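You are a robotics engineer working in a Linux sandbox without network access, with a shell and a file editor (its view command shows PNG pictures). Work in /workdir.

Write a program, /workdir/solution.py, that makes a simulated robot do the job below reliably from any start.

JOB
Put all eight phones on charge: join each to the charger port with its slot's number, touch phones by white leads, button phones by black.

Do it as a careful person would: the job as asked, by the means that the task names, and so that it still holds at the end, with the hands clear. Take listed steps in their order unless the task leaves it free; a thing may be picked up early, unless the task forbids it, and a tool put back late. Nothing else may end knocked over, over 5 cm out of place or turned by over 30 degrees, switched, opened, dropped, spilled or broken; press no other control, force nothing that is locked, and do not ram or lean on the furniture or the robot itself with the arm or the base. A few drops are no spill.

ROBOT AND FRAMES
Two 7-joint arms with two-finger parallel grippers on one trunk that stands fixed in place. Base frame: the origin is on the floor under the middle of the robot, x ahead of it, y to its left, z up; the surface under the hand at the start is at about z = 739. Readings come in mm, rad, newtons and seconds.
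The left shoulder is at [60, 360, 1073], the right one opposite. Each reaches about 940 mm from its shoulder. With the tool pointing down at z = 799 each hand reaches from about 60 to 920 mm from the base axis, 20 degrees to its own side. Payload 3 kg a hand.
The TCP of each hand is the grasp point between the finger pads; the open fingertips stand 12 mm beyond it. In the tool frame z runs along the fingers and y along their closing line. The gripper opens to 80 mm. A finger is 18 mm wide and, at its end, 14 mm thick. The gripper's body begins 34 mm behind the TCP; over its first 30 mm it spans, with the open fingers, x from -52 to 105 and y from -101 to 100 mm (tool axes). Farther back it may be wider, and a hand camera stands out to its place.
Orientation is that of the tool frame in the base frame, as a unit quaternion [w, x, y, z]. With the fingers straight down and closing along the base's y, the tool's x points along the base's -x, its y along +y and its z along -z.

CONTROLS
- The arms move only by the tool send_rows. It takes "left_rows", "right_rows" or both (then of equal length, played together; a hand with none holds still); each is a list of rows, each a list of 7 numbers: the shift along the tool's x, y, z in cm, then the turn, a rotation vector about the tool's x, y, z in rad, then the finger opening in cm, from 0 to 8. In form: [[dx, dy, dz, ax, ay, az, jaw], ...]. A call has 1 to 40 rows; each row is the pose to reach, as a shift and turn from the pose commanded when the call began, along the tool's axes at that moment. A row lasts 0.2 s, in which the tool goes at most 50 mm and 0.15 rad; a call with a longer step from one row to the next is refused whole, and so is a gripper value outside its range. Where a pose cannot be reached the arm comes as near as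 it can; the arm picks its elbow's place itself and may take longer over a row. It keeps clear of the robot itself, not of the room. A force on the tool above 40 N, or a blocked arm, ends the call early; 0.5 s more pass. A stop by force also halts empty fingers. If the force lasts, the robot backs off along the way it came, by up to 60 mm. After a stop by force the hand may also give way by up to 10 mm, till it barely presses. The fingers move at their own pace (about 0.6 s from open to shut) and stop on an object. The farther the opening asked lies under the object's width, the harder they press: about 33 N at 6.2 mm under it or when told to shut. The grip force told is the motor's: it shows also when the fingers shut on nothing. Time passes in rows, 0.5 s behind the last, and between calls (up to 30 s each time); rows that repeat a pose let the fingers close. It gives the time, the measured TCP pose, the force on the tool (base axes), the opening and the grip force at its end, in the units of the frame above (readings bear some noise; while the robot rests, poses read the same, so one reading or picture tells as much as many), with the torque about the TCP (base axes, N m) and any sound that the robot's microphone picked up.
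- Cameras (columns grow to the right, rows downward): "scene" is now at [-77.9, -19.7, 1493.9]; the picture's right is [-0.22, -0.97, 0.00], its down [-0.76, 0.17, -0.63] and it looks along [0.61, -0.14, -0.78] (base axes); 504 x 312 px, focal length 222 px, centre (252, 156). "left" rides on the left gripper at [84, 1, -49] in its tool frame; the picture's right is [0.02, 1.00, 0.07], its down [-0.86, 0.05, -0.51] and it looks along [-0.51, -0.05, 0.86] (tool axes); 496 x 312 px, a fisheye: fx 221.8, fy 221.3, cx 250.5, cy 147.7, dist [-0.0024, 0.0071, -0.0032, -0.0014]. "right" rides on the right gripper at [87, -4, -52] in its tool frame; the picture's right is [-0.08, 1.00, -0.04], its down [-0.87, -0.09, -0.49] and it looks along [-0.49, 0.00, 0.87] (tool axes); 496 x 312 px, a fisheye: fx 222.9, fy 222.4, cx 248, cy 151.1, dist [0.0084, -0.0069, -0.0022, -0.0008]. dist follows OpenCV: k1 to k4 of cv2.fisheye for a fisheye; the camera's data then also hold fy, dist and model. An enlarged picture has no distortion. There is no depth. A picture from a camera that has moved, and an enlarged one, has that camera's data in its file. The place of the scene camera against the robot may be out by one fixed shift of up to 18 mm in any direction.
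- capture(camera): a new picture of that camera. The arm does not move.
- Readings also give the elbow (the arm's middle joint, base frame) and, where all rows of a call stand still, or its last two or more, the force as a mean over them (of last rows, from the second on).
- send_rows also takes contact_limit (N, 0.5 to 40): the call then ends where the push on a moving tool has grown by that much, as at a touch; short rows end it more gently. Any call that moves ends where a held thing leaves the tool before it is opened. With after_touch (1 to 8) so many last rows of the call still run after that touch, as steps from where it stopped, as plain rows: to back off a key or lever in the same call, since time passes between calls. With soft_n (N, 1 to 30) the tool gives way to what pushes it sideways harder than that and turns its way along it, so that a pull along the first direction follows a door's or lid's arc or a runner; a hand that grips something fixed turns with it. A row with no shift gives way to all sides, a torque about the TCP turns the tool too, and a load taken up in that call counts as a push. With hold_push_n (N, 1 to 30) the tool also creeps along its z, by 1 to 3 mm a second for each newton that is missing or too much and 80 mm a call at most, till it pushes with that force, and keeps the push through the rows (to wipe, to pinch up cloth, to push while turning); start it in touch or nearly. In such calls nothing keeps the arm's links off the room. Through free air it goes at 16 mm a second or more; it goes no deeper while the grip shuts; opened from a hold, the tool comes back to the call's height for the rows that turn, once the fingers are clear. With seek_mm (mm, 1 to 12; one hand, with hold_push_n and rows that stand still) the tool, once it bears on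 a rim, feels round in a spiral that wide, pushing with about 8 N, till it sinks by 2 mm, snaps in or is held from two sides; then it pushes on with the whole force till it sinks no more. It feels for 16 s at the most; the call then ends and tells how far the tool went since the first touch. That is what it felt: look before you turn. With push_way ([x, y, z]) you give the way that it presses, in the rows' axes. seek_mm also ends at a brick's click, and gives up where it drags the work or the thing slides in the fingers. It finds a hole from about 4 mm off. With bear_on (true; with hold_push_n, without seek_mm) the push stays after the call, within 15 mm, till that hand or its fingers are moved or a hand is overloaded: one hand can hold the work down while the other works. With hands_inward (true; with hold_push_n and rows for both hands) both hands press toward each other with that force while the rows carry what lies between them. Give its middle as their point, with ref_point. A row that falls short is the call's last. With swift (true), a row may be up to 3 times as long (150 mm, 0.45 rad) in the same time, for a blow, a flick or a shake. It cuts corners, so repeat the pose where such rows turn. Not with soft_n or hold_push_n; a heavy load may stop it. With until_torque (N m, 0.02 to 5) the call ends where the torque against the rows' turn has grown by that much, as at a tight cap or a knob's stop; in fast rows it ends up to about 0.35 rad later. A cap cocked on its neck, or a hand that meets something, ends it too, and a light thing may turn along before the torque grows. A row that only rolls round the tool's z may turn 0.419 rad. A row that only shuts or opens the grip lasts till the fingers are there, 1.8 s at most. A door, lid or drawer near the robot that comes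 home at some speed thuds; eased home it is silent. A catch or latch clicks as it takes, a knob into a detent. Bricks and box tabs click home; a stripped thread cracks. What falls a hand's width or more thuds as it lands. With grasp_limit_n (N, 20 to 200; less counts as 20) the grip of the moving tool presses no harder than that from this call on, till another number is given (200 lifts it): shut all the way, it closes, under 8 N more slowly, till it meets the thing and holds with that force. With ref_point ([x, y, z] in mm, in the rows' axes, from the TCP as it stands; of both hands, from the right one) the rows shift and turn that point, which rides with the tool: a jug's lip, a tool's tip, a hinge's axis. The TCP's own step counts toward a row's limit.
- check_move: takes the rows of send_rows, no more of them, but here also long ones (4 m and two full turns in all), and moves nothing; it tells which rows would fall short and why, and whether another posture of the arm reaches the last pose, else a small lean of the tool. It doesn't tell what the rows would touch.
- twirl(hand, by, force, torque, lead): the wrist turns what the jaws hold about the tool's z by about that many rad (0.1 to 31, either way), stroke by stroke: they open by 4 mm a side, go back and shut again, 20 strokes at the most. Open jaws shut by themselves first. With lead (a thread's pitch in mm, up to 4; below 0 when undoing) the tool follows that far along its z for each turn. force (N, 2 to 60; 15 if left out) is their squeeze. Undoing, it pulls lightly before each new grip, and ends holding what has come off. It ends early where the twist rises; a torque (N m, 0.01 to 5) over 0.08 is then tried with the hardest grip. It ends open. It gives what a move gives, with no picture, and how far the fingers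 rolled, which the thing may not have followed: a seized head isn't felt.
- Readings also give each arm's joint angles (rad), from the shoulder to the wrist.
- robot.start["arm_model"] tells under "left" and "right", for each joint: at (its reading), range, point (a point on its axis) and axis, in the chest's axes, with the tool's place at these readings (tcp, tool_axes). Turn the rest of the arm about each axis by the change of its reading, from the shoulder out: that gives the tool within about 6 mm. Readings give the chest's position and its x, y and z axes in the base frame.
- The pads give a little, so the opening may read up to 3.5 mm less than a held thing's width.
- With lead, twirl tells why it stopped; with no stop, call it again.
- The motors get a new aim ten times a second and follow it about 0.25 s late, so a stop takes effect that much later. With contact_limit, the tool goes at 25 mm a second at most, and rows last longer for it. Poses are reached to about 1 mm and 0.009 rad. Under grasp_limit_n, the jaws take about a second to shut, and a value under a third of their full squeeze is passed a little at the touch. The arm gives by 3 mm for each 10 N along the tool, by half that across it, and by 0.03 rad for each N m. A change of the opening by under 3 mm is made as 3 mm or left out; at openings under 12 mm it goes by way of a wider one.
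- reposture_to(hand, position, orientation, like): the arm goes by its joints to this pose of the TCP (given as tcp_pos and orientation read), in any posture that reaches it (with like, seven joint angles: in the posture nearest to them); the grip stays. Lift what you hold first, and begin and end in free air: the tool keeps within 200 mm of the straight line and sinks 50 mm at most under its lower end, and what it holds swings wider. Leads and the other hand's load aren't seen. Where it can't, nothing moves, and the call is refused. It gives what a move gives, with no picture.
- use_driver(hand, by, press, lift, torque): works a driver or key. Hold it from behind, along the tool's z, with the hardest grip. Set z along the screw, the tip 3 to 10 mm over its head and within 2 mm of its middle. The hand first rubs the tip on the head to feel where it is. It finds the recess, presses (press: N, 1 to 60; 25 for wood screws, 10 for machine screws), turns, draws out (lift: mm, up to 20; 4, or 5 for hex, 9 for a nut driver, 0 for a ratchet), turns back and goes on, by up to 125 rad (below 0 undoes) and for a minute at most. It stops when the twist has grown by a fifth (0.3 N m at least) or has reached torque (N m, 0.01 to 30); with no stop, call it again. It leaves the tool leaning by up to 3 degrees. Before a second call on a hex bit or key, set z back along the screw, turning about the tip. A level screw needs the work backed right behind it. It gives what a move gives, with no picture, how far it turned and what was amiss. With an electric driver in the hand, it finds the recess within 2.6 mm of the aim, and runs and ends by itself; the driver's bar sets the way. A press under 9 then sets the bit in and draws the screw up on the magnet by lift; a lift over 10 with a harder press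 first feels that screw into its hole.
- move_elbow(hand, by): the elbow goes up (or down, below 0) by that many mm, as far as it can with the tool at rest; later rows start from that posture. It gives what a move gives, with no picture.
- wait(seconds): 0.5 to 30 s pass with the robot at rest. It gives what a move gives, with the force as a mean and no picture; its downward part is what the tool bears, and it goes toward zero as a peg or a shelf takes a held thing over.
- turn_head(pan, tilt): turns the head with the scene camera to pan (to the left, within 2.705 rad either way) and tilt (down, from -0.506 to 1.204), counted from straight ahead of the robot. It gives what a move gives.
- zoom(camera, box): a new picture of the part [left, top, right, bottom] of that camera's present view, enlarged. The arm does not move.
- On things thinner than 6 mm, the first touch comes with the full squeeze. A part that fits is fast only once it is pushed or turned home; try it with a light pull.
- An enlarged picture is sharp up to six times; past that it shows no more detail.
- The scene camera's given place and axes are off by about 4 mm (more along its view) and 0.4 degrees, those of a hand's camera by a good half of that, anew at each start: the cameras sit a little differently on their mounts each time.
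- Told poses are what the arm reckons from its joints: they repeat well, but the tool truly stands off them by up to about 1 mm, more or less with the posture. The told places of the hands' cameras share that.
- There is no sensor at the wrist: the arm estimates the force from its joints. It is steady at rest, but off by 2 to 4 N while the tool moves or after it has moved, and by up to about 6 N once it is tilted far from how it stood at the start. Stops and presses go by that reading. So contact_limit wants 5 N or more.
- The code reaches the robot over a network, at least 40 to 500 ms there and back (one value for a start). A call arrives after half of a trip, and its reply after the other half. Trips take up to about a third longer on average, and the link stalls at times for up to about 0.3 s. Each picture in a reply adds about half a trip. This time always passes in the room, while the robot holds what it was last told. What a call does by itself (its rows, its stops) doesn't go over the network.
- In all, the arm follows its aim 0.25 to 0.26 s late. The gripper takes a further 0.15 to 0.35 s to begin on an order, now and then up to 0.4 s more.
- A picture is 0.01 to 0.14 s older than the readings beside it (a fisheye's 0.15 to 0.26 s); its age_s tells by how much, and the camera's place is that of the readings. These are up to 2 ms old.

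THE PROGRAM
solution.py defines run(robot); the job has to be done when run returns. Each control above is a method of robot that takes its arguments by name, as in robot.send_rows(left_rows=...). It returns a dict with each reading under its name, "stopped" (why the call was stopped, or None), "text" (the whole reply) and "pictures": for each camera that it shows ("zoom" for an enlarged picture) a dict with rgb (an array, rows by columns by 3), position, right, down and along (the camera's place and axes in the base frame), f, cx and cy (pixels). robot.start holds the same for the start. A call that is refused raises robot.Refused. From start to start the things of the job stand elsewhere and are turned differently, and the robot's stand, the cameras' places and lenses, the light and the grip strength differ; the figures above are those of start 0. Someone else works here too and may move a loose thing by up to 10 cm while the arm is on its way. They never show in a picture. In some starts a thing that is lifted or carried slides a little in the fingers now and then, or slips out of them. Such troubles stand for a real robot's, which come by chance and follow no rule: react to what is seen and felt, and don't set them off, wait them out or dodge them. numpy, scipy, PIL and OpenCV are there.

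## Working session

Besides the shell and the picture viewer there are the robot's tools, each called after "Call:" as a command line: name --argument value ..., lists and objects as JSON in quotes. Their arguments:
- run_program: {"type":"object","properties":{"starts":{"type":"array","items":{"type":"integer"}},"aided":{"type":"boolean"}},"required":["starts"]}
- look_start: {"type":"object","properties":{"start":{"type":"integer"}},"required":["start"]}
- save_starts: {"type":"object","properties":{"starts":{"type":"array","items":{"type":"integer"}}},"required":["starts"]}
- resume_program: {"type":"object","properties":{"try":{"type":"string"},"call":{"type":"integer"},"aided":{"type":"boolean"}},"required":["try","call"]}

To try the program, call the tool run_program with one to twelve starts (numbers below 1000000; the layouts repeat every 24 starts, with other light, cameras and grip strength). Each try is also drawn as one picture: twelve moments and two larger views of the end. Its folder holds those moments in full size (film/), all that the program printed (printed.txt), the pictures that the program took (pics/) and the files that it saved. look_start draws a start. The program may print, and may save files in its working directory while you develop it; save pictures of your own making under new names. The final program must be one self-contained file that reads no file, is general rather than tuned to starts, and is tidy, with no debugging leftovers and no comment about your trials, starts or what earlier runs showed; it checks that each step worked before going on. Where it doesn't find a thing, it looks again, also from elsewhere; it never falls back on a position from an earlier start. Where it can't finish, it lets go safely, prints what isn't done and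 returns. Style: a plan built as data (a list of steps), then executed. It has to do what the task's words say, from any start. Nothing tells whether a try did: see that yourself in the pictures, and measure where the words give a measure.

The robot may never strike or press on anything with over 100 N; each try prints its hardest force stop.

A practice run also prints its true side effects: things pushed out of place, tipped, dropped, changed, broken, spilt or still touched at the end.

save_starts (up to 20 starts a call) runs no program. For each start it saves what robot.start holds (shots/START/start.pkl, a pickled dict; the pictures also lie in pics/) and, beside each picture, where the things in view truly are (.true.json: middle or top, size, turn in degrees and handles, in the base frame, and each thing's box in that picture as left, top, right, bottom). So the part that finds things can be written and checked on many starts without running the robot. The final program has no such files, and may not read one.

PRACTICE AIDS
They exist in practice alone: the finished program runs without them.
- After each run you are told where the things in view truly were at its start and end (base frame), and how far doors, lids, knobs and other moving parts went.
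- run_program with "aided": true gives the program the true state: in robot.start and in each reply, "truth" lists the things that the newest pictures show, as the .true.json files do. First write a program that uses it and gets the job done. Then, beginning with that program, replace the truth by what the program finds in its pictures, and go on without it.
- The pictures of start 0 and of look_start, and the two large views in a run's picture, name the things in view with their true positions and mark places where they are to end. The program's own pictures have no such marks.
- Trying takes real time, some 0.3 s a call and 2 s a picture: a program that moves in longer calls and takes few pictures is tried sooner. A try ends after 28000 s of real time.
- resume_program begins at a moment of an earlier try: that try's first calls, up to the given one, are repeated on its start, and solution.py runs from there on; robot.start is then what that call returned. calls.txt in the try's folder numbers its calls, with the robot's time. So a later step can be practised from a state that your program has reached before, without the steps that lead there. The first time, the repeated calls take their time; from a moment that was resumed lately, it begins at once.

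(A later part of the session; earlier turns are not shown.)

```bash
cd /workdir && cat parts/50_arm.py parts/60_station.py
```

```text
# ---------------------------------------------------------------- moving an arm

BASE = (np.zeros(3), np.eye(3))
PARKED = vec(-0.75, -0.45, 0, 2.25, 0, 1.35, 0)


def rest_of_robot(own, other, frame):
    """What one arm keeps out of: trunk, head, the arms' bases and the parked other arm."""
    origin, axes = frame
    trunk = [(-150, 0, z, 35) for z in range(800, 1500, 60)] + [(-105, 0, 1490, 70)]
    balls = [ball((vec(*place) - origin) @ axes, radius) for *place, radius in trunk]
    balls += [ball(linkage.points[0] - drop * EZ, 105) for linkage in (own, other) for drop in range(0, 321, 80)]
    tcp, _, points, joint_axes = other.forward(PARKED[None])
    links = other.link_centres(points, joint_axes)[0]
    balls += [ball(shoulder + 60 * EZ, 165) for shoulder in links[:2]] + [ball(tcp[0] + 70 * EZ, 170)]
    return balls + [ball(centre, radius + 45) for centre, radius in zip(links, Linkage.LINK_RADII)]


def distinct(postures, costs, apart, most):
    """Indices of the cheapest postures that differ from each other."""
    kept, open_costs = [], costs.copy()
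    while len(kept) < most and np.isfinite(open_costs).any():
        kept.append(open_costs.argmin())
        open_costs[np.abs(postures - postures[kept[-1]]).max(1) < apart] = np.inf
    return kept


@dataclass
class Way:
    """A hand's poses: an exact path in to where it takes hold, then free air, then an exact path."""
    opening: list
    through: list
    ending: list


class Arm:
    """One arm with its camera, commanded in its own estimate of the bench frame."""

    def __init__(self, robot, name):
        self.robot, self.name = robot, name
        self.side = 1 if name == "left" else -1
        self.other = None
        self.reply = robot.start
        self.jaw = 80.0
        self.heard = ""
        self.mount_error = np.zeros(6)
        self.random = np.random.default_rng(0)
        self.set_frame(BASE)
        self.lens = robot.start["pictures"][name]
        camera = View(self.lens, BASE)
        self.lens_place = (camera.place - self.position) @ self.tool
        self.lens_axes = self.tool.T @ camera.axes

    def set_frame(self, frame):
        start = self.robot.start
        chest = vec(*start["chest position"])
        self.frame = frame
        self.linkage = Linkage(start["arm_model"][self.name], chest, frame)
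        self.position, self.tool = self.measured()
        other = Linkage(start["arm_model"]["right" if self.side > 0 else "left"], chest, frame)
        self.body = rest_of_robot(self.linkage, other, frame)

    def reading(self, what):
        return np.array(self.reply[f"{self.name}_{what}"], float)

    def measured(self):
        origin, axes = self.frame
        tool = Rotation.from_quat(np.roll(self.reading("orientation"), -1)).as_matrix()
        return (self.reading("tcp_pos") - origin) @ axes, axes.T @ tool

    @property
    def joints(self):
        return self.reading("joint angles")

    @property
    def opening(self):
        return float(self.reading("grip_width"))

    @property
    def force(self):
        return self.reading("contact_force") @ self.frame[1]

    @property
    def camera_place(self):
        return self.position + self.tool @ self.lens_place

    def look(self, point, radius):
        """An enlarged view of the surroundings of a point."""
        seen = ((point - self.position) @ self.tool - self.lens_place) @ self.lens_axes
        off_axis = np.arctan2(np.hypot(*seen[:2]), seen[2])
        pixel = vec(self.lens["cx"], self.lens["cy"]) + self.lens["f"] * off_axis * unit(seen[:2])
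        half = self.lens["f"] * np.arctan(radius / np.linalg.norm(seen))
        size = vec(*self.lens["rgb"].shape[1::-1])
        box = np.r_[np.clip(pixel - half, 0, size - 30), np.clip(pixel + half, 30, size)]
        reply = self.robot.zoom(camera=self.name, box=[int(round(v)) for v in box])
        return View(reply["pictures"]["zoom"], self.frame, self.mount_error)

    def rows(self, poses):
        rows, twist = [], np.zeros(3)
        for place, tool in poses:
            least = rotvec_of(self.tool.T @ tool)
            twist = min(least, least - 2 * np.pi * unit(least), key=lambda way: np.linalg.norm(way - twist))
            rows.append([*(place - self.position) @ self.tool / 10, *twist, self.jaw / 10])
        return {f"{self.name}_rows": np.array(rows).tolist()}

    def follow(self, poses, pace=20.0, jaw=None, rest=0, **options):
        """Go straight from pose to pose, at so many mm a row; False if stopped on the way."""
        self.jaw = self.jaw if jaw is None else jaw
        track = in_steps([(self.position, self.tool), *poses], pace, 0.11)[1:]
        track += track[-1:] * rest
        for first in range(0, len(track), 24):
            part = track[first:first + 24]
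            self.reply = self.robot.send_rows(**self.rows(part), **options)
            self.heard += self.reply.get("heard", "")
            if self.reply["stopped"] or "out of reach" in self.reply["text"]:
                if not self.reply["stopped"]: note("SHORT", self.reply["text"][:200], self.joints)  # dev
                self.position, self.tool = self.measured()
                return False
            self.position, self.tool = part[-1]
        return True

    def glide(self, *places, **options):
        return self.follow([(place, self.tool) for place in places or [self.position]], **options)

    def swing(self, q):
        """Go by the joints to a posture; False if refused or stopped."""
        position, tool = self.linkage.pose(q)
        origin, axes = self.frame
        quaternion = np.roll(Rotation.from_matrix(axes @ tool).as_quat(), 1)
        try:
            self.reply = self.robot.reposture_to(
                hand=self.name, position=(origin + axes @ position).tolist(),
                orientation=quaternion.tolist(), like=q.tolist())
        except self.robot.Refused:
            note("  from", self.name, self.joints, "to", q, position)  # dev
            self.reply = {**self.reply, "stopped": None}
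            return False
        self.heard += self.reply.get("heard", "")
        self.position, self.tool = self.measured() if self.reply["stopped"] else (position, tool)
        return not self.reply["stopped"]

    def spheres(self, q):
        tcp, tool, points, axes = self.linkage.forward(q)
        centres = np.concatenate([self.linkage.link_centres(points, axes), placed(HAND, tcp, tool)], 1)
        return centres, np.r_[Linkage.LINK_RADII, HAND[:, 3]]

    def bulk(self):
        """The arm as it stands, as obstacles for the other one."""
        centres, radii = self.spheres(self.joints[None])
        balls = [ball(centre, radius + 8) for centre, radius in zip(centres[0], radii) if radius > 15]
        gripper = [vec(0, y, -70) for y in (-72, -24, 24, 72)] + [vec(0, 0, -25)]
        return balls + [ball(self.position + self.tool @ place, 40) for place in gripper]

    def room(self, q, obstacles):
        """For each posture, its gap to the bench, the obstacles and the robot with its other arm parked."""
        centres, radii = self.spheres(q)
        padded = radii + 10 * (np.arange(len(radii)) < len(Linkage.LINK_RADII))
        gaps = [gap(centres, padded, obstacles), (centres[..., 2] - padded).min(1) + 3]
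        centres, radii = centres[:, radii > 15], radii[radii > 15]
        from_shoulder = np.linalg.norm(centres[:, None, 8:] - centres[:, :2, None], axis=-1)
        gaps += [(from_shoulder - radii[8:]).min((1, 2)) - 93, gap(centres[:, 4:], radii[4:], self.body)]
        return np.min(gaps, 0)

    def strains(self, q, track, obstacles=FIXTURES, least_room=0):
        """How hard rows along the track would be from each posture; endless if they would fail."""
        worst = np.zeros(len(q))
        for pose in track if len(q) else ():
            was, (q, good) = q, self.linkage.inverse(q, *pose, 6)
            good &= (np.abs(q - was).max(1) < 0.7) & (self.room(q, obstacles) > least_room)
            worst = np.maximum(worst, np.where(good, self.linkage.strain(q), np.inf))
            if np.isinf(worst).all():
                break
        return worst

    def postures(self, poses, obstacles=FIXTURES):
        """Postures at the first pose from which rows lead on through the rest, the handiest first."""
        linkage, track = self.linkage, in_steps(poses, 40, 0.25)
        if min(hand_gap(pose, obstacles) for pose in track) <= 0:
            return np.zeros((0, 7))
        seeds = np.vstack([self.joints, self.joints + self.random.normal(0, 0.7, (24, 7)),
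                           self.random.uniform(linkage.low, linkage.high, (70, 7))]).clip(linkage.low, linkage.high)
        q = np.vstack([q[good] for q, good in (linkage.inverse(seeds, *track[0], 35, ease) for ease in (0, 0.1))])
        costs = 8 * self.strains(q, track, obstacles) + np.linalg.norm(q - self.joints, axis=1)
        return q[distinct(q, costs, 0.25, 20)]

    def plans(self, way, last=None):
        """Chains of postures from where the way's opening begins to where its ending does, and their costs."""
        linkage = self.linkage
        if not len(self.postures(way.opening[-1:])):
            return np.zeros((0, 1, 7)), vec()
        last = self.postures(way.ending) if last is None else last[None]
        chains, costs = last[:, None], self.strains(last, in_steps(way.ending, 40, 0.25), least_room=-6)
        stations = in_steps([way.opening[0], *way.through, way.ending[0]], 125, 0.55)[:-1]
        for index, (place, tool) in list(enumerate(stations))[::-1]:
            if not len(chains):
                break
            parents = np.arange(240) % len(chains)
            wild = self.random.uniform(0, 1, (2, 240, 1)) * (np.arange(240) >= len(chains))[:, None]
            chains, costs = chains[parents], costs[parents]
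            jitter = wild[0] * self.random.normal(0, 0.5, (240, 7))
            tilts = wild[1] * self.random.normal(0, 0.25 * (index > 0), (240, 3))
            q, good = linkage.inverse(chains[:, 0] + jitter, place, turn(tilts) @ tool, 11)
            step = np.abs(q - chains[:, 0]).max(1)
            room = np.minimum(self.room(q, FIXTURES), self.room((q + chains[:, 0]) / 2, FIXTURES))
            tolls = (0.05 * (linkage.strain(q) + step ** 2) + 0.3 * np.linalg.norm(tilts, axis=1)
                     + 0.002 * (25 - room).clip(0))
            costs = np.where(good & (step < 0.9) & (room > 0), costs + tolls, np.inf)
            kept = distinct(q, costs, 0.3, 40)
            chains, costs = np.concatenate([q[kept, None], chains[kept]], 1), costs[kept]
        costs = costs + self.strains(chains[:, 0], in_steps(way.opening, 40, 0.25))
        kept = distinct(chains[:, 0], costs, 0.1, 30)
        return chains[kept], costs[kept]

    def onward(self, through, ending):
        """A chain of postures from here through free air to where the ending begins; empty if there is none."""
        chains, _ = self.plans(Way(ending, through[::-1], [(self.position, self.tool)]), self.joints)
        return list(chains[0][-2::-1]) if len(chains) else []

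    def route(self, goal, obstacles, margin):
        """A few postures that lead to the goal, found on a roadmap of raised postures between."""
        linkage, random = self.linkage, self.random
        ends = np.array([self.joints, goal])
        tips, end_room = linkage.forward(ends)[0], self.room(ends, obstacles)
        share = random.uniform(-0.3, 1.3, (70, 1)).clip(0, 1)
        wild = random.uniform(0, 1, (70, 1)) ** 2
        places = tips[0] + share * (tips[1] - tips[0]) + wild * random.normal(0, 100, (70, 3))
        places[:, 2] = random.uniform(places[:, 2].clip(0, 420), 480)
        nodes = ends[0] + share * (ends[1] - ends[0]) + wild * random.normal(0, 0.7, (70, 7))
        nodes = linkage.inverse(nodes.clip(linkage.low, linkage.high), places, None, 16, 0.05)[0]
        nodes = np.vstack([ends, nodes[self.room(nodes, obstacles) > margin]])

        def passable(start, end):
            q = np.linspace(start, end, 3 + int(np.abs(end - start).max() / 0.06))
            tcp, tool = linkage.forward(q)[:2]
            needed = (end_room - 3 + 0.1 * np.linalg.norm(tcp[:, None] - tips, axis=-1)).min(1)
            stray = np.linalg.norm(tcp[:, None] - np.linspace(tcp[0], tcp[-1], 20), axis=-1).min(1)
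            return (stray.max() < 130 and tool[:, 2, 2].max() < 0
                    and tcp[:, 2].min() > tcp[[0, -1], 2].min() - 30
                    and (self.room(q, obstacles) >= np.minimum(needed, margin)).all())

        tolls = 0.25 + 2 * linkage.strain(nodes)
        lengths = np.linalg.norm(nodes[:, None] - nodes, axis=-1) + tolls + tolls[:, None]
        while True:
            toward_goal = dijkstra(lengths, indices=1, return_predecessors=True)[1]
            way = [0]
            while way[-1] != 1:
                if toward_goal[way[-1]] < 0:
                    return None
                way.append(toward_goal[way[-1]])
            shut = [(i, j) for i, j in zip(way, way[1:]) if not passable(nodes[i], nodes[j])]
            if not shut:
                return nodes[way[1:]]
            for i, j in shut:
                lengths[i, j] = lengths[j, i] = 0

    def edge_over(self, q, obstacles):
        """Go by rows to where a posture has the tool, if that way is free."""
        pose = self.linkage.pose(q)
        passed = [self.joints[None]]
        for step in in_steps([(self.position, self.tool), pose], 20, 0.11):
            passed.append(self.linkage.inverse(passed[-1], *step, 6)[0])
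        room = self.room(np.vstack(passed), obstacles)
        note("edge_over", room.min(), room[[0, -1]], passed[-1][0] - q)  # dev
        return room.min() > min(10, room[0] - 3, room[-1] - 3) and self.follow([pose])

    def can_follow(self, poses, least_room=-6):
        poses = [(self.position, self.tool), *poses]
        if np.isinf(self.strains(self.joints[None], in_steps(poses, 40, 0.25), least_room=least_room)[0]):
            return False
        reply = self.robot.check_move(**self.rows(in_steps(poses, 1000, 0.6)[1:41]))
        if "every row" not in reply["text"]: note("CANNOT", reply["text"])  # dev
        return "fall short" not in reply["text"]

    def travel(self, goals, obstacles=WITH_CORDS):
        """Go through free air to one of the postures."""
        obstacles = obstacles + self.other.bulk()
        for goal in goals[:3]:
            for margin in (20, 20, 12, 5):
                stops = self.route(goal, obstacles, margin)
                if stops is None:
                    note("no route", margin, self.joints, goal)  # dev
                    continue
                if all(self.swing(q) or not self.reply["stopped"] and self.edge_over(q, obstacles) for q in stops):
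                    return True
                if self.reply["stopped"]:
                    raise Setback(f"the {self.name} arm met something on its way")
        return False

    def park(self):
        if np.abs(self.joints - PARKED).max() > 0.2 and not self.travel([PARKED] * 2):
            raise Setback(f"the {self.name} arm finds no way back")

    def set_out(self, way, chains, costs):
        """Go to the beginning of a way; returns the chain of postures that leads on from there, if any."""
        costs = costs + np.linalg.norm(chains[:, 0] - self.joints, axis=1) / 10
        for chain in chains[distinct(chains[:, 0], costs, 0.4, 3)]:
            if self.travel(chain[:1]) and self.can_follow(way.opening[1:]):
                return list(chain)
        return []


def best_plans(choices):
    """Of some arms with a way each, those that have plans, with these; an easy one ends the search."""
    found = []
    for arm, way in choices:
        chains, costs = arm.plans(way)
        note("plans", arm.name, costs[:3])  # dev
        if len(costs):
            found.append((arm, way, chains, costs))
            if costs[0] < 0.4 + 0.1 * len(found):
                break
    return sorted(found, key=lambda plan: plan[3][0])


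# ---------------------------------------------------------------- finding the station

def find_station(robot, arms):
    """Find the charger with the head's camera, turning the head if need be."""
    pan, tilt = robot.start["head pan, tilt"]
    size = vec(*robot.start["pictures"]["scene"]["rgb"].shape[1::-1])
    box = np.r_[size // 4, 3 * size // 4].astype(int).tolist()
    for aside, lower in ((0, 0), (0.4, 0), (-0.4, 0), (0, 0.25), (0, -0.25), (0.8, 0), (-0.8, 0)):
        if aside or lower:
            robot.turn_head(pan=pan + aside, tilt=min(tilt + lower, 1.2))
        view = View(robot.zoom(camera="scene", box=box)["pictures"]["zoom"], BASE)
        likeness, frame = match_charger(view, vec(500, -50, BENCH_HEIGHT), (220, 450),
                                        np.radians(span(24, 3)), [0], 3)
        if likeness > 0.65:
            for arm in arms:
                arm.set_frame(frame)
            return
    raise Setback("the charger is nowhere to be seen")


def find_rim(view, place, rim, reach, rise=0.0):
    """Where the mouth of a port or socket shows near its place, and how plainly."""
    shift, score = fit_outline([view], lambda view, shifts: place + rim + shifts[:, None, None],
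                               vec(reach, reach, rise), reach)
    return place + shift, score


def sight_station(arm):
    """Pictures of the ports and sockets with the hand turned several ways."""
    stands = [(vec(20, 0, 290), attitude(np.pi, 0.2)), (vec(60, 0, 260), attitude(np.pi, 0)),
              (vec(110, 0, 270), attitude(arm.side * 1.9, 0.3)),
              (vec(110, 0, 270), attitude(-arm.side * 1.9, 0.3)),
              (vec(30, 0, 250), attitude(np.pi, -0.6))]
    sights = [(CHARGER_TOP * EZ, 130), (vec(128, 88, 144), 85), (vec(128, -88, 144), 85)]
    likeness, pictures = 0.0, []
    arm.other.park()
    for stand in stands:
        if not arm.travel(arm.postures([stand]), FIXTURES):
            continue
        if likeness < 0.65:
            likeness, frame = match_charger(arm.look(CHARGER_TOP * EZ, 190), 0 * EZ, (50, 50),
                                            np.radians(span(4, 0.5)), span(21, 3), 2)
            arm.set_frame(nested(arm.frame, frame) if likeness >= 0.65 else arm.frame)
        else:
            pictures += [arm.look(middle, radius).picture for middle, radius in sights
                         if unit(arm.camera_place - middle)[2] > 0.55]
    return pictures


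def fit_station(arms, pictures, reach):
    """Fit the bench frame and the seats of the hands' cameras to the ports and sockets.

    Returns the places of the sockets and the usual miss.
    """
    first_frame, sightings = arms[-1].frame, []
    for hand, arm in enumerate(arms):
        for picture in pictures[hand]:
            view = View(picture, arm.frame, arm.mount_error)
            for index, (place, rim) in enumerate(LANDMARKS):
                if view.shows(place, 25) and unit(view.place - place)[2] > 0.55:
                    found, score = find_rim(view, place, rim, reach)
                    if score > 0.4:
                        sightings.append((hand, picture, index, view.pixels(found), view.scale(found)))
        if sum(sighting[0] == hand for sighting in sightings) < 12:
            raise Setback(f"the {arm.name} hand sees too little of the station")

    def misfit(values):
        frame = nested(first_frame, (values[:3], turn(EZ * values[3] / 300)))
        mount_errors = values[4:16].reshape(2, 6) / (1, 1, 1, 300, 300, 300)
        places = np.array([place for place, _ in LANDMARKS])
        places[8:] = places[8:] @ turn(EZ * values[16] / 300) + values[17:]
        misses = [(View(picture, frame, mount_errors[hand]).pixels(places[index]) - pixel) / scale
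                  for hand, picture, index, pixel, scale in sightings]
        doubts = values[4:] * np.r_[([0.25] * 3 + [0.5] * 3) * 2, [0.8] * 4]
        return np.r_[np.ravel(misses), doubts], frame, mount_errors, places

    best = least_squares(lambda values: misfit(values)[0], np.zeros(20), loss="soft_l1", f_scale=0.3)
    misses, frame, mount_errors, places = misfit(best.x)
    for arm, arm.mount_error in zip(arms, mount_errors):
        arm.set_frame(frame)
    note("calibrated", len(sightings), np.median(np.abs(misses)), (np.abs(misses) > 1.5).sum(), best.x, frame[0], rotvec_of(frame[1])[2])  # dev
    return dict(zip(SOCKETS, places[8:])), np.median(np.abs(misses))


def calibrate(arms):
    """Settle the bench frame with the hands' cameras; returns the places of the sockets."""
    pictures = [sight_station(arm) for arm in arms]
    fit_station(arms, pictures, 9)
    sockets, miss = fit_station(arms, pictures, 3)
    if miss > 0.7:
        raise Setback("the pictures of the station do not agree")
    return sockets
```

```bash
cd /workdir && cat parts/65_chart.py parts/80_job.py
```

```text
# ---------------------------------------------------------------- finding the leads

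MAP = grid(np.arange(-230, 330), np.arange(-520, 520), [4])[:, :, 0]
OVER_LANE, OVER_SIDE, OVER_BACK = vec(0, 215, 390), vec(110, 230, 390), vec(185, 90, 410)


def hidden(points, eye, boxes):
    """Which points have one of the boxes between them and the eye."""
    result = np.zeros(points.shape[:-1], bool)
    for row in boxes:
        ends = [(row[:3] + way * (row[3:6] + 2) - points) / (eye - points + 1e-6) for way in (-1, 1)]
        result |= np.minimum(*ends).max(-1).clip(0) < np.maximum(*ends).min(-1)
    return result


def plug_pattern(kind):
    """Points on and around a lying plug, and how much of each it covers."""
    points = grid(np.arange(-46, 23), span(14, 1), [0]).reshape(-1, 3)
    x, y = points[:, 0], np.abs(points[:, 1])
    half = np.select([x > kind.pin, x > 0, x >= -BODY, x >= -BODY - SLEEVE],
                     [-9, kind.pin_width / 2, kind.width / 2 + 0.3, 2.8], 1.7)
    cover = cv2.GaussianBlur(np.clip(half - y + 0.5, 0, 1).reshape(69, 29), (0, 0), 0.9).ravel()
    near = (x < kind.pin + 8) & (y < np.where(x < -BODY - SLEEVE, 7, kind.width / 2 + 5))
    return points[near], cover[near]


class Chart:
    """The bench from above, a pixel to the mm, with the leads that stand out from it."""

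    def __init__(self, views):
        image, total = np.zeros(MAP.shape), np.zeros(MAP.shape[:2])
        for view in views:
            pixels = view.pixels(MAP)
            weight = np.clip(np.minimum(pixels, view.size - 1 - pixels).min(-1) / 30, 0, 1)
            weight *= (view.focal / 500) ** 4
            image += view.at_pixels(pixels, 0.7) * weight[..., None]
            total += weight
        eye = views[0].place
        self.side = int(np.sign(eye[1]))
        screens = [*CHARGER, RACK, *PHONES + ball((BODY + SLEEVE) * EZ, 0), MAINS_CORD]
        self.seen = (total > 0) & ~hidden(MAP, eye, screens)
        self.seen &= MAP[..., 1] * self.side > np.where(MAP[..., 0] < -30, -110, -40)
        self.bench = self.seen & ((MAP[..., :2] > BENCH_TOP[0]) & (MAP[..., :2] < BENCH_TOP[1])).all(-1)
        self.image = image / (total[..., None] + 1e-9)
        red, green, blue = np.moveaxis(np.log(self.image + 8), -1, 0)
        self.bright = self.standing_out((green + blue) / 2)
        self.dark = self.standing_out(-red)
        self.grey = self.standing_out(blue - red)
        self.cords = {"white": self.bright.clip(0, 1),
                      "black": np.sqrt(self.dark.clip(0) * (self.grey + 0.03).clip(0))}
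        covered = (self.bright > 0.45) | (self.grey * (self.dark.clip(0) + 0.3) > 0.08)
        self.clutter = np.float32(covered & self.bench)

    def standing_out(self, layer):
        """A layer less the bare bench around each point."""
        usual = np.median(layer[self.bench])
        coded = np.where(self.bench, np.clip(128 + 110 * (layer - usual), 0, 255),
                         255 * (MAP.sum(-1) % 2))
        ground = (cv2.medianBlur(coded.astype(np.uint8), 51) - 127.5) / 110 + usual
        return ((layer - ground) * self.seen).astype(np.float32)

    @staticmethod
    def read(layer, points):
        return sample(layer, (points - MAP[0, 0])[..., 1::-1])

    def plug_near(self, spot, kind, colour):
        """The plug of that kind which matches best around a spot."""
        layer = self.bright if colour == "white" else self.grey
        points, cover = plug_pattern(kind)
        points = points + BODY / 2 * EX
        yaw = 0.0
        for shifts, turns, stride in ((grid(span(21, 3), span(2, 2), [0]), span(180, 10), 3),
                                      (grid(span(2, 1), span(1.5, 0.75), [0]), span(8, 2), 1)):
            shifts, yaws = shifts.reshape(-1, 3), yaw + np.radians(turns)
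            across = np.swapaxes(turn(yaws[:, None] * EZ), 1, 2)
            values = self.read(layer, spot + (shifts[:, None] + points[::stride]) @ across[:, None])
            values = values.clip(-0.05)
            likeness = (unit(values - values.mean(-1, keepdims=True))
                        @ unit(cover[::stride] - cover[::stride].mean()))
            i, j = np.unravel_index(likeness.argmax(), likeness.shape)
            spot, yaw = spot + shifts[j] @ across[i], yaws[i]
        place = vec(*spot[:2], kind.thick / 2) + BODY / 2 * heading(yaw)
        return Plug(kind, colour, place, yaw, likeness[i, j])

    def plugs(self, colour, least=0.75):
        """The loose plugs of one colour."""
        layer, faintest = (self.bright, 0.4) if colour == "white" else (self.grey, 0.1)
        disc = cv2.getStructuringElement(cv2.MORPH_ELLIPSE, (7, 7))
        thick = cv2.GaussianBlur(cv2.morphologyEx(layer * self.bench, cv2.MORPH_OPEN, disc), (0, 0), 6)
        peaks = (thick == cv2.dilate(thick, np.ones((9, 9)))) & (thick > faintest / 2)
        found = [self.plug_near(spot, kind, colour)
                 for spot in MAP[peaks][np.argsort(-thick[peaks])[:40]]
                 for kind in (CHARGER_PLUG, PHONE_PLUGS[colour])]
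        kept = []
        for plug in sorted(found, key=lambda plug: -plug.likeness):
            tail = plug.at(np.arange(-45, -10)[:, None])
            is_white = np.median(self.read(self.bright, tail)) > 0.45
            apart = [np.linalg.norm(plug.at(-BODY / 2) - other.at(-BODY / 2)) for other in kept]
            whole = self.read(np.float32(self.seen), plug.at(vec(3, -12, -27)[:, None])).min() > 0.5
            if plug.likeness > least and whole and is_white == (colour == "white") and min(apart, default=99) > 10:
                kept.append(plug)
        return kept

    def trace(self, plug, end=None):
        """The cord from a plug on, in steps of 4 mm, and how plainly it shows (up to an end plug)."""
        layer, in_sight = self.cords[plug.colour], np.float32(self.bench)
        full = np.median(self.read(layer, plug.at(-BODY - SLEEVE - np.arange(8)[:, None]))) + 1e-3
        tracks, angles, scores = plug.at(-BODY - SLEEVE)[None, None], vec(plug.yaw + np.pi), vec(0)
        bends, last_bends, arrivals = span(0.45, 0.05), vec(0), []
        for step in range(1, int(CORD / 4) + 5):
            tried = angles[:, None] + bends
            points, aside = tracks[:, -1:] + 4 * heading(tried), 4 * heading(tried + np.pi / 2)
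            on, left, right = (np.minimum(self.read(layer, points + way * aside) / full, 1.1)
                               for way in (0, 1, -1))
            gain = np.where(self.read(in_sight, points) > 0.5, on - 0.4 * np.minimum(left, right), 0.55)
            totals = scores[:, None] + gain - 2 * bends ** 2 - 12 * (bends - last_bends[:, None]) ** 2
            if end:
                to_go = np.linalg.norm(points - end.at(-BODY - SLEEVE), axis=-1)
                totals -= 0.3 * (to_go - max(CORD + 8 - 4 * step, 5)).clip(0)
            order = np.argsort(-totals, axis=None)[:4000]
            cells = np.rint(np.dstack([points[..., :2] / 2.5, tried / 0.2])).reshape(-1, 3)[order]
            order = order[np.sort(np.unique(cells @ (1e6, 1e3, 1), return_index=True)[1])[:700]]
            i, j = np.unravel_index(order, totals.shape)
            tracks = np.concatenate([tracks[i], points[i, j, None]], 1)
            angles, scores, last_bends = tried[i, j], totals[i, j], bends[j]
            if end and abs(4 * step - CORD) < 20:
                there = (to_go[i, j] < 5) & (np.cos(angles - end.yaw) > 0.8)
                arrivals += list(zip(tracks[there], scores[there] / step))
        return max(arrivals, key=lambda arrival: arrival[1], default=(tracks[0], 0.0))

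    def cord(self, plug):
        """Points along a plug and its cord."""
        return np.vstack([plug.at(vec(5, -5, -15, -25)[:, None]), self.trace(plug)[0]])

    def partner(self, plug, ends):
        """The end that the cord from a charger plug leads to, if it shows."""
        scores = {end: self.trace(plug, end)[1] for end in ends}
        note("partners", plug.place[:2].round(), [round(float(t), 2) for t in scores.values()])  # dev
        return max((end for end in ends if scores[end] > 0.7), key=scores.get, default=None)

    def littered(self, centre, yaw, along, across, but=()):
        """How many square mm of leads lie in two strips beside a line, but for one given cord."""
        points = grid(np.arange(*along), np.r_[np.arange(*across), -np.arange(*across)], [0])
        points = centre + points.reshape(-1, 3) @ turn(EZ * yaw).T
        points = points[self.read(self.clutter, points) > 0.5]
        if len(but) and len(points):
            points = points[np.linalg.norm((points[:, None] - but)[..., :2], axis=-1).min(1) > 11]
        return len(points)


def survey(arms, side, stand):
    """Chart one side of the bench, with that side's arm if it reaches the stand."""
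    pose = stand * (1, side, 1), attitude(side * np.pi / 2, 0.2)
    tiles = [(50, 200, 340), (-75, 90, 165), (-75, 340, 165), (180, 340, 165), (200, 120, 165)]
    for arm in sorted(arms, key=lambda arm: arm.side != side):
        goals = arm.postures([pose], WITH_CORDS)
        if len(goals):
            arm.other.park()
        if arm.travel(goals):
            chart = Chart([arm.look(vec(x, side * y, 0), radius) for x, y, radius in tiles])
            cv2.imwrite(f"chart{CALLS[0]:04d}.png", chart.image[::-1, ::-1, ::-1].astype(np.uint8))  # dev
            return chart
    return None


# ---------------------------------------------------------------- the ways of a lead

HANGING = 435.0   # a lead held this high hangs clear of the bench
LANE_END = 400.0


def spots(xs, ys):
    return list(grid(xs, ys, [0]).reshape(-1, 3))


def lifted_clear(hold):
    """Where the hand goes to lift a lead off the bench, away from the rack."""
    x, y, _ = hold.centre
    return vec(np.clip(x, -70, 180), y if x < -40 else np.sign(y) * max(abs(y), 270), HANGING - min(hold.behind, 160))


def to_port(port, far_end):
    """The right hand's way to stand the hanging lead's end on a spot and lay the lead toward the port."""
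    ending = way_in(port, CHARGER_PLUG)
    hang = far_end + vec(-30, -55, HANGING), attitude(-2.3, 0)
    middle = vec(-70, (hang[0][1] + 2 * ending[0][0][1]) / 3, 200), attitude(-2.5, 0)
    return Way([], [hang, hang, raised(hang, -95), middle], ending)


def to_socket(socket, start):
    ending = way_in(socket, PHONE_PLUGS["white" if socket[0] > 128 else "black"])
    middle = vec(-20, (start[1] + socket[1]) / 2, ending[0][0][2])
    return Way([], [(middle, attitude(np.pi, -0.2))], ending)


def laying_out(hold, side, spot):
    """Ways to lift a lead clear and lay it from one side of the bench toward a spot, the held end last."""
    high = lifted_clear(hold)
    hang = vec(np.clip(spot[0], -90, 0), side * (min(side * spot[1] + 280, LANE_END) - 70), high[2])
    corner = vec(-70, high[1], high[2]) if side * hang[1] < 200 else (high + hang) / 2
    behind_rack = [raised(hold.pose(), 220)] * int(hold.centre[0] > 150 and abs(hold.centre[1]) < 270)
    least = wrapped(-side * np.pi / 2 - hold.yaw)
    for turned in (least, least - np.copysign(2 * np.pi, least))[:1 + (abs(least) > 2)]:
        aloft = [(place, hold.tool(share * turned, 0)) for place, share in zip((high, corner, hang), (0, 0.5, 1))]
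        end = hold.pose(spot + side * min(hold.behind, 60) * EY, turned)
        yield Way(hold.opening, [*behind_rack, *aloft, aloft[-1], raised(aloft[-1], -75)], [raised(end, 60), end])


def shifting(hold, spot, yaw):
    """The way to lay a plugged lead's free end on a spot."""
    end = hold.pose(spot - hold.behind * heading(yaw), wrapped(yaw - hold.yaw))
    return Way(hold.opening, [], [raised(end, 70), end])


def dragging(hold):
    """Ways to draw a lead over the bench, from the wall into the open."""
    for y in np.sign(hold.centre[1]) * vec(400, 370):
        path = [hold.pose(vec(x, y, 0)) for x in (min(hold.centre[0], 235), 90)]
        yield Way(hold.opening, [], [*hold.opening, *path])


# ---------------------------------------------------------------- the job

class Job:
    def __init__(self, robot):
        self.robot = robot
        self.arms = self.left, self.right = Arm(robot, "left"), Arm(robot, "right")
        self.left.other, self.right.other = self.right, self.left
        self.random = np.random.default_rng(0)
        self.sockets = SOCKETS
        self.in_port = {}      # port number: the spot to which its lead's end was laid
        self.in_phone = set()
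        self.tried = []        # the spots and holds used for the present lead
        self.other_ends = []   # where the other leads' phone plugs lay when the present lead was taken

    def clear_view(self):
        for arm in self.arms:
            if not arm.swing(PARKED):
                raise Setback(f"the {arm.name} arm can't be parked")

    def find_station(self):
        find_station(self.robot, self.arms)

    def calibrate(self):
        self.sockets = calibrate(self.arms)

    @property
    def obstacles(self):
        """What is in the way of a hand at the bench, with the plugs that stand in the charger."""
        return FIXTURES + [box(PORTS[n] - (12, 10, 0), PORTS[n] + (12, 10, 60)) for n in self.in_port]

    def meeting_place(self, least, most, height):
        """A place in front of the charger, as near to the robot's middle as y may be."""
        origin, axes = self.left.frame
        middle = (vec(origin[0] - 120, -30, 0) - origin) @ axes
        return vec(-120, np.clip(middle[1], least, most), height)

    def wear(self, spot, reach=60):
        """How often places near this one have been tried in vain."""
        return sum(max(0, 1 - np.linalg.norm((spot - earlier)[:2]) / reach) for earlier in self.tried)

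    def charts(self, colour, sides, stands):
        """Charts from one stand after another, with their charger plugs and phone plugs."""
        for side in sides:
            for stand in stands:
                chart = survey(self.arms, side, stand)
                if chart:
                    plugs = chart.plugs(colour)
                    note("plugs", [(p.kind.width, *p.place[:2].round().astype(int).tolist(), round(np.degrees(p.yaw)), round(float(p.likeness), 2)) for p in plugs])  # dev
                    yield (chart, [plug for plug in plugs if plug.kind is CHARGER_PLUG],
                           [plug for plug in plugs if plug.kind is not CHARGER_PLUG])

    def reach_for(self, arms, holds, ways):
        """Bring an arm above the first hold from which it can go one of its ways."""
        for hold in holds:
            able = [arm for arm in sorted(arms, key=lambda arm: -arm.side * hold.centre[1])
                    if len(arm.postures(hold.opening))]
            for arm, way, *plans in best_plans((arm, way) for way in islice(ways(hold), 4) for arm in able):
                arm.other.park()
                chain = arm.set_out(way, *plans)
                if chain:
                    self.tried.append(hold.centre)
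                    note("reach", arm.name, hold.plug.colour, hold.plug.kind.width, hold.centre, np.degrees(hold.yaw), "hold", hold.behind, hold.skew, hold.lift, "to", way.ending[-1][0])  # dev
                    return arm, hold, way, chain
        return None, None, None, None

    def move_lead(self, chart, plugs, ways):
        """Take a lead where that is easiest and lay it another way; returns where."""
        rated = [(drawback + 150 * self.wear(hold.centre, 30) + self.random.uniform(0, 15), hold)
                 for plug in plugs for drawback, hold in any_holds(chart, plug, self.obstacles)]
        holds = [hold for _, hold in sorted(rated, key=lambda pair: pair[0])]

        def at_wall(hold):
            return hold.behind > BODY and hold.centre[0] > 190

        arm, hold, way, chain = self.reach_for(self.arms, holds[:40],
                                               lambda hold: dragging(hold) if at_wall(hold) else ways(hold))
        if not arm:
            raise Setback("no hand has room to take the lead")
        note("move_lead", arm.name, hold.plug.colour, hold.plug.kind.width)  # dev
        rise = take_hold(arm, hold)
        if at_wall(hold):
            arm.follow([raised(pose, rise + 1.5) for pose in way.ending[2:]], pace=12)
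        else:
            carry(arm, [hold.opening[0], *chain, raised(way.ending[-1], 16)])
            arm.follow([raised(way.ending[-1], rise + 2)], pace=3, contact_limit=8)
        release(arm)
        self.tried.append(way.ending[-1][0])
        return way.ending[-1][0]

    def pass_and_plug_in(self, chart, plug, place, mouth, way_on):
        """Take a plug as it lies, pass it to the right hand and seat it; False if it can't be taken so."""
        def start(hold):
            return lifted_clear(hold) if plug.kind is CHARGER_PLUG else hold.opening[0][0]

        def ways(hold):
            return (way for way, _ in offers(hold, held_pose(plug, hold.pose()), start(hold), place))

        arm, hold, _, _ = self.reach_for([self.left], front_holds(chart, plug, self.obstacles), ways)
        if arm:
            meeting = hold_out(self.left, hold, start(hold), place)
            plug_in(self.right, plug.kind, take_over(self.right, plug.kind, meeting, way_on), mouth)
        return bool(arm)

    def end_spots(self, number, chart, cord):
        """Spots for the free end of the lead in a port, the best first."""
        port = PORTS[number]

        def cost(spot):
            confusion = sum(np.linalg.norm(spot - other) < 55 for other in self.other_ends)
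            crowding = chart.littered(spot, np.pi / 2, (-90, 20), (0.5, 45), cord)
            return (abs(np.linalg.norm(spot - port) - 310) / 150 + abs(spot[0] + 85) / 100
                    + confusion + crowding / 400 + self.wear(spot))

        return sorted(spots([-120, -90, -60], port[1] + np.arange(160, 291, 26)), key=cost)

    def loose_plugs(self, colour, side):
        """A chart with plugs of loose leads, charger plugs if any show, and with all its phone plugs."""
        stands = [OVER_SIDE if colour == "white" and not self.tried else OVER_LANE, OVER_BACK]
        seen = []
        for chart, chargers, ends in self.charts(colour, (side, -side), stands):
            plain = [plug for plug in chargers if plug.likeness > 0.82]
            if plain:
                return chart, sorted(plain, key=lambda plug: plug.place[0]), ends
            seen += [(chart, [plug], ends) for plug in chargers + ends]
        if not seen:
            raise Setback(f"no loose {colour} lead is to be seen")
        return max(seen, key=lambda sighting: sighting[1][0].likeness + self.random.uniform(0, 0.05))

    def lay_ready(self, chart, plugs):
        """Move a lead toward where the left hand can take its plug; returns the side it is on then."""
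        side = 1 if plugs[0].place[1] > -60 else -1
        target, cord = chart if chart.side > 0 else survey(self.arms, 1, OVER_LANE) or chart, chart.cord(plugs[0])

        def cost(spot):
            hands = [(spot + 12 * EZ, attitude(np.pi / 2 + spring, 0)) for spring in (-0.6, 0, 0.6)]
            cramped = sum(hand_gap(hand, self.obstacles) < 20 for hand in hands)
            return (cramped / 2 + abs(spot[1] - 190) / 400 + abs(spot[0] + 80) / 400 + self.wear(spot)
                    + target.littered(spot, np.pi / 2, (-35, 36), (0.5, 40), cord) / 300)

        best = sorted(spots([-120, -90], [30, 90, 150, 210]) + spots([-50, 0][:1 + side], [215]), key=cost)[:3]
        end = self.move_lead(chart, plugs, lambda hold: (way for spot in best for way in laying_out(hold, side, spot)))
        return 1 if end[1] > -60 else -1

    def plug_charger(self, number, side):
        port, place = PORTS[number], self.meeting_place(20, 200, HANGING)
        for _ in range(5):
            chart, plugs, ends = self.loose_plugs(COLOURS[number], side)
            for plug in plugs:
                if plug.kind is not CHARGER_PLUG or chart.side < 0 or self.wear(plug.place, 10) > 1:
                    continue
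                own_end = chart.partner(plug, ends)
                self.other_ends = [end.place for end in ends if end is not own_end]
                far_end = self.end_spots(number, chart, chart.cord(plug))[0]
                note("far end", far_end)  # dev
                if self.pass_and_plug_in(chart, plug, place, port, to_port(port, far_end)):
                    self.in_port[number], self.tried = far_end, []
                    return
            side = self.lay_ready(chart, plugs)
        raise Setback(f"no {COLOURS[number]} lead could be laid ready")

    def free_end(self, number):
        """A chart with the phone plug of the lead in that port."""
        port, expected = PORTS[number], self.in_port[number]
        for chart, chargers, ends in self.charts(COLOURS[number], (1, -1), [OVER_LANE, OVER_SIDE]):
            taken = [chart.partner(plug, ends) for plug in chargers]
            merits = {end: end.likeness + 0.04 * unit(end.place - port) @ heading(end.yaw)
                      - np.linalg.norm(end.place - expected) / 4000
                      - 0.1 * any(np.linalg.norm(end.place - place) < 8 for place in self.other_ends)
                      for end in ends if end not in taken and np.linalg.norm(end.place - port) < CORD + 30}
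            if max(merits.values(), default=0) > 0.76:
                return chart, max(merits, key=merits.get)
        raise Setback("the lead's free end is not to be seen")

    def plug_phone(self, number):
        port, socket = PORTS[number], self.sockets[number]
        place = self.meeting_place(port[1] - 100, port[1] + 170, 230)
        for _ in range(4):
            chart, plug = self.free_end(number)
            note("free end", plug.place, np.degrees(plug.yaw), "off", plug.place - self.in_port[number])  # dev
            if self.wear(plug.place, 10) <= 1 and self.pass_and_plug_in(chart, plug, place, socket, to_socket(socket, place)):
                self.in_phone.add(number)
                return
            best = self.end_spots(number, chart, chart.cord(plug)[:40])[:3]
            self.in_port[number] = self.move_lead(
                chart, [plug], lambda hold: (shifting(hold, spot, bearing(spot - port)) for spot in best))
        raise Setback("the lead's free end could not be taken")

    def connect(self, number, side):
        try:
            if number not in self.in_port:
                self.plug_charger(number, side)
                snapshot(self, self.index)  # dev
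            self.plug_phone(number)
            self.tried = []
        except Setback as setback:
            note("SETBACK", setback)  # dev
            self.free_hands(self.in_port.get(number, vec(-100, PORTS[number][1], 0)) * (1, 1, 0))
            raise

    def free_hands(self, spot):
        for arm in self.arms:
            if arm.jaw == 0 and arm.opening > 1 and arm.position[2] > 40:
                arm.other.park()
                put_down(arm, spot)
            elif arm.jaw == 0 or arm.position[2] < 100:
                release(arm)

    def withdraw(self):
        for arm in self.arms:
            arm.park()
        self.robot.zoom(camera="scene", box=[190, 90, 314, 190])  # dev


PLAN = [("clear_view",), ("find_station",), ("calibrate",),
        ("connect", 8, 1), ("connect", 7, 1), ("connect", 6, -1), ("connect", 5, -1),
        ("connect", 4, 1), ("connect", 3, 1), ("connect", 2, -1), ("connect", 1, -1),
        ("withdraw",)]
TRIES = 3


def run(robot):
    robot, job, first = dev_start(robot)  # dev
    for job.index, (name, *arguments) in list(enumerate(PLAN))[first:]:
        for attempt in range(TRIES):
            note("STEP", name, *arguments)  # dev
            snapshot(job, job.index)  # dev
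            try:
                getattr(job, name)(*arguments)
                break
            except Setback as setback:
                note("setback", setback)  # dev
        else:
            print("Not done:", name, *arguments)
            if name != "connect":
                return job.withdraw()
```

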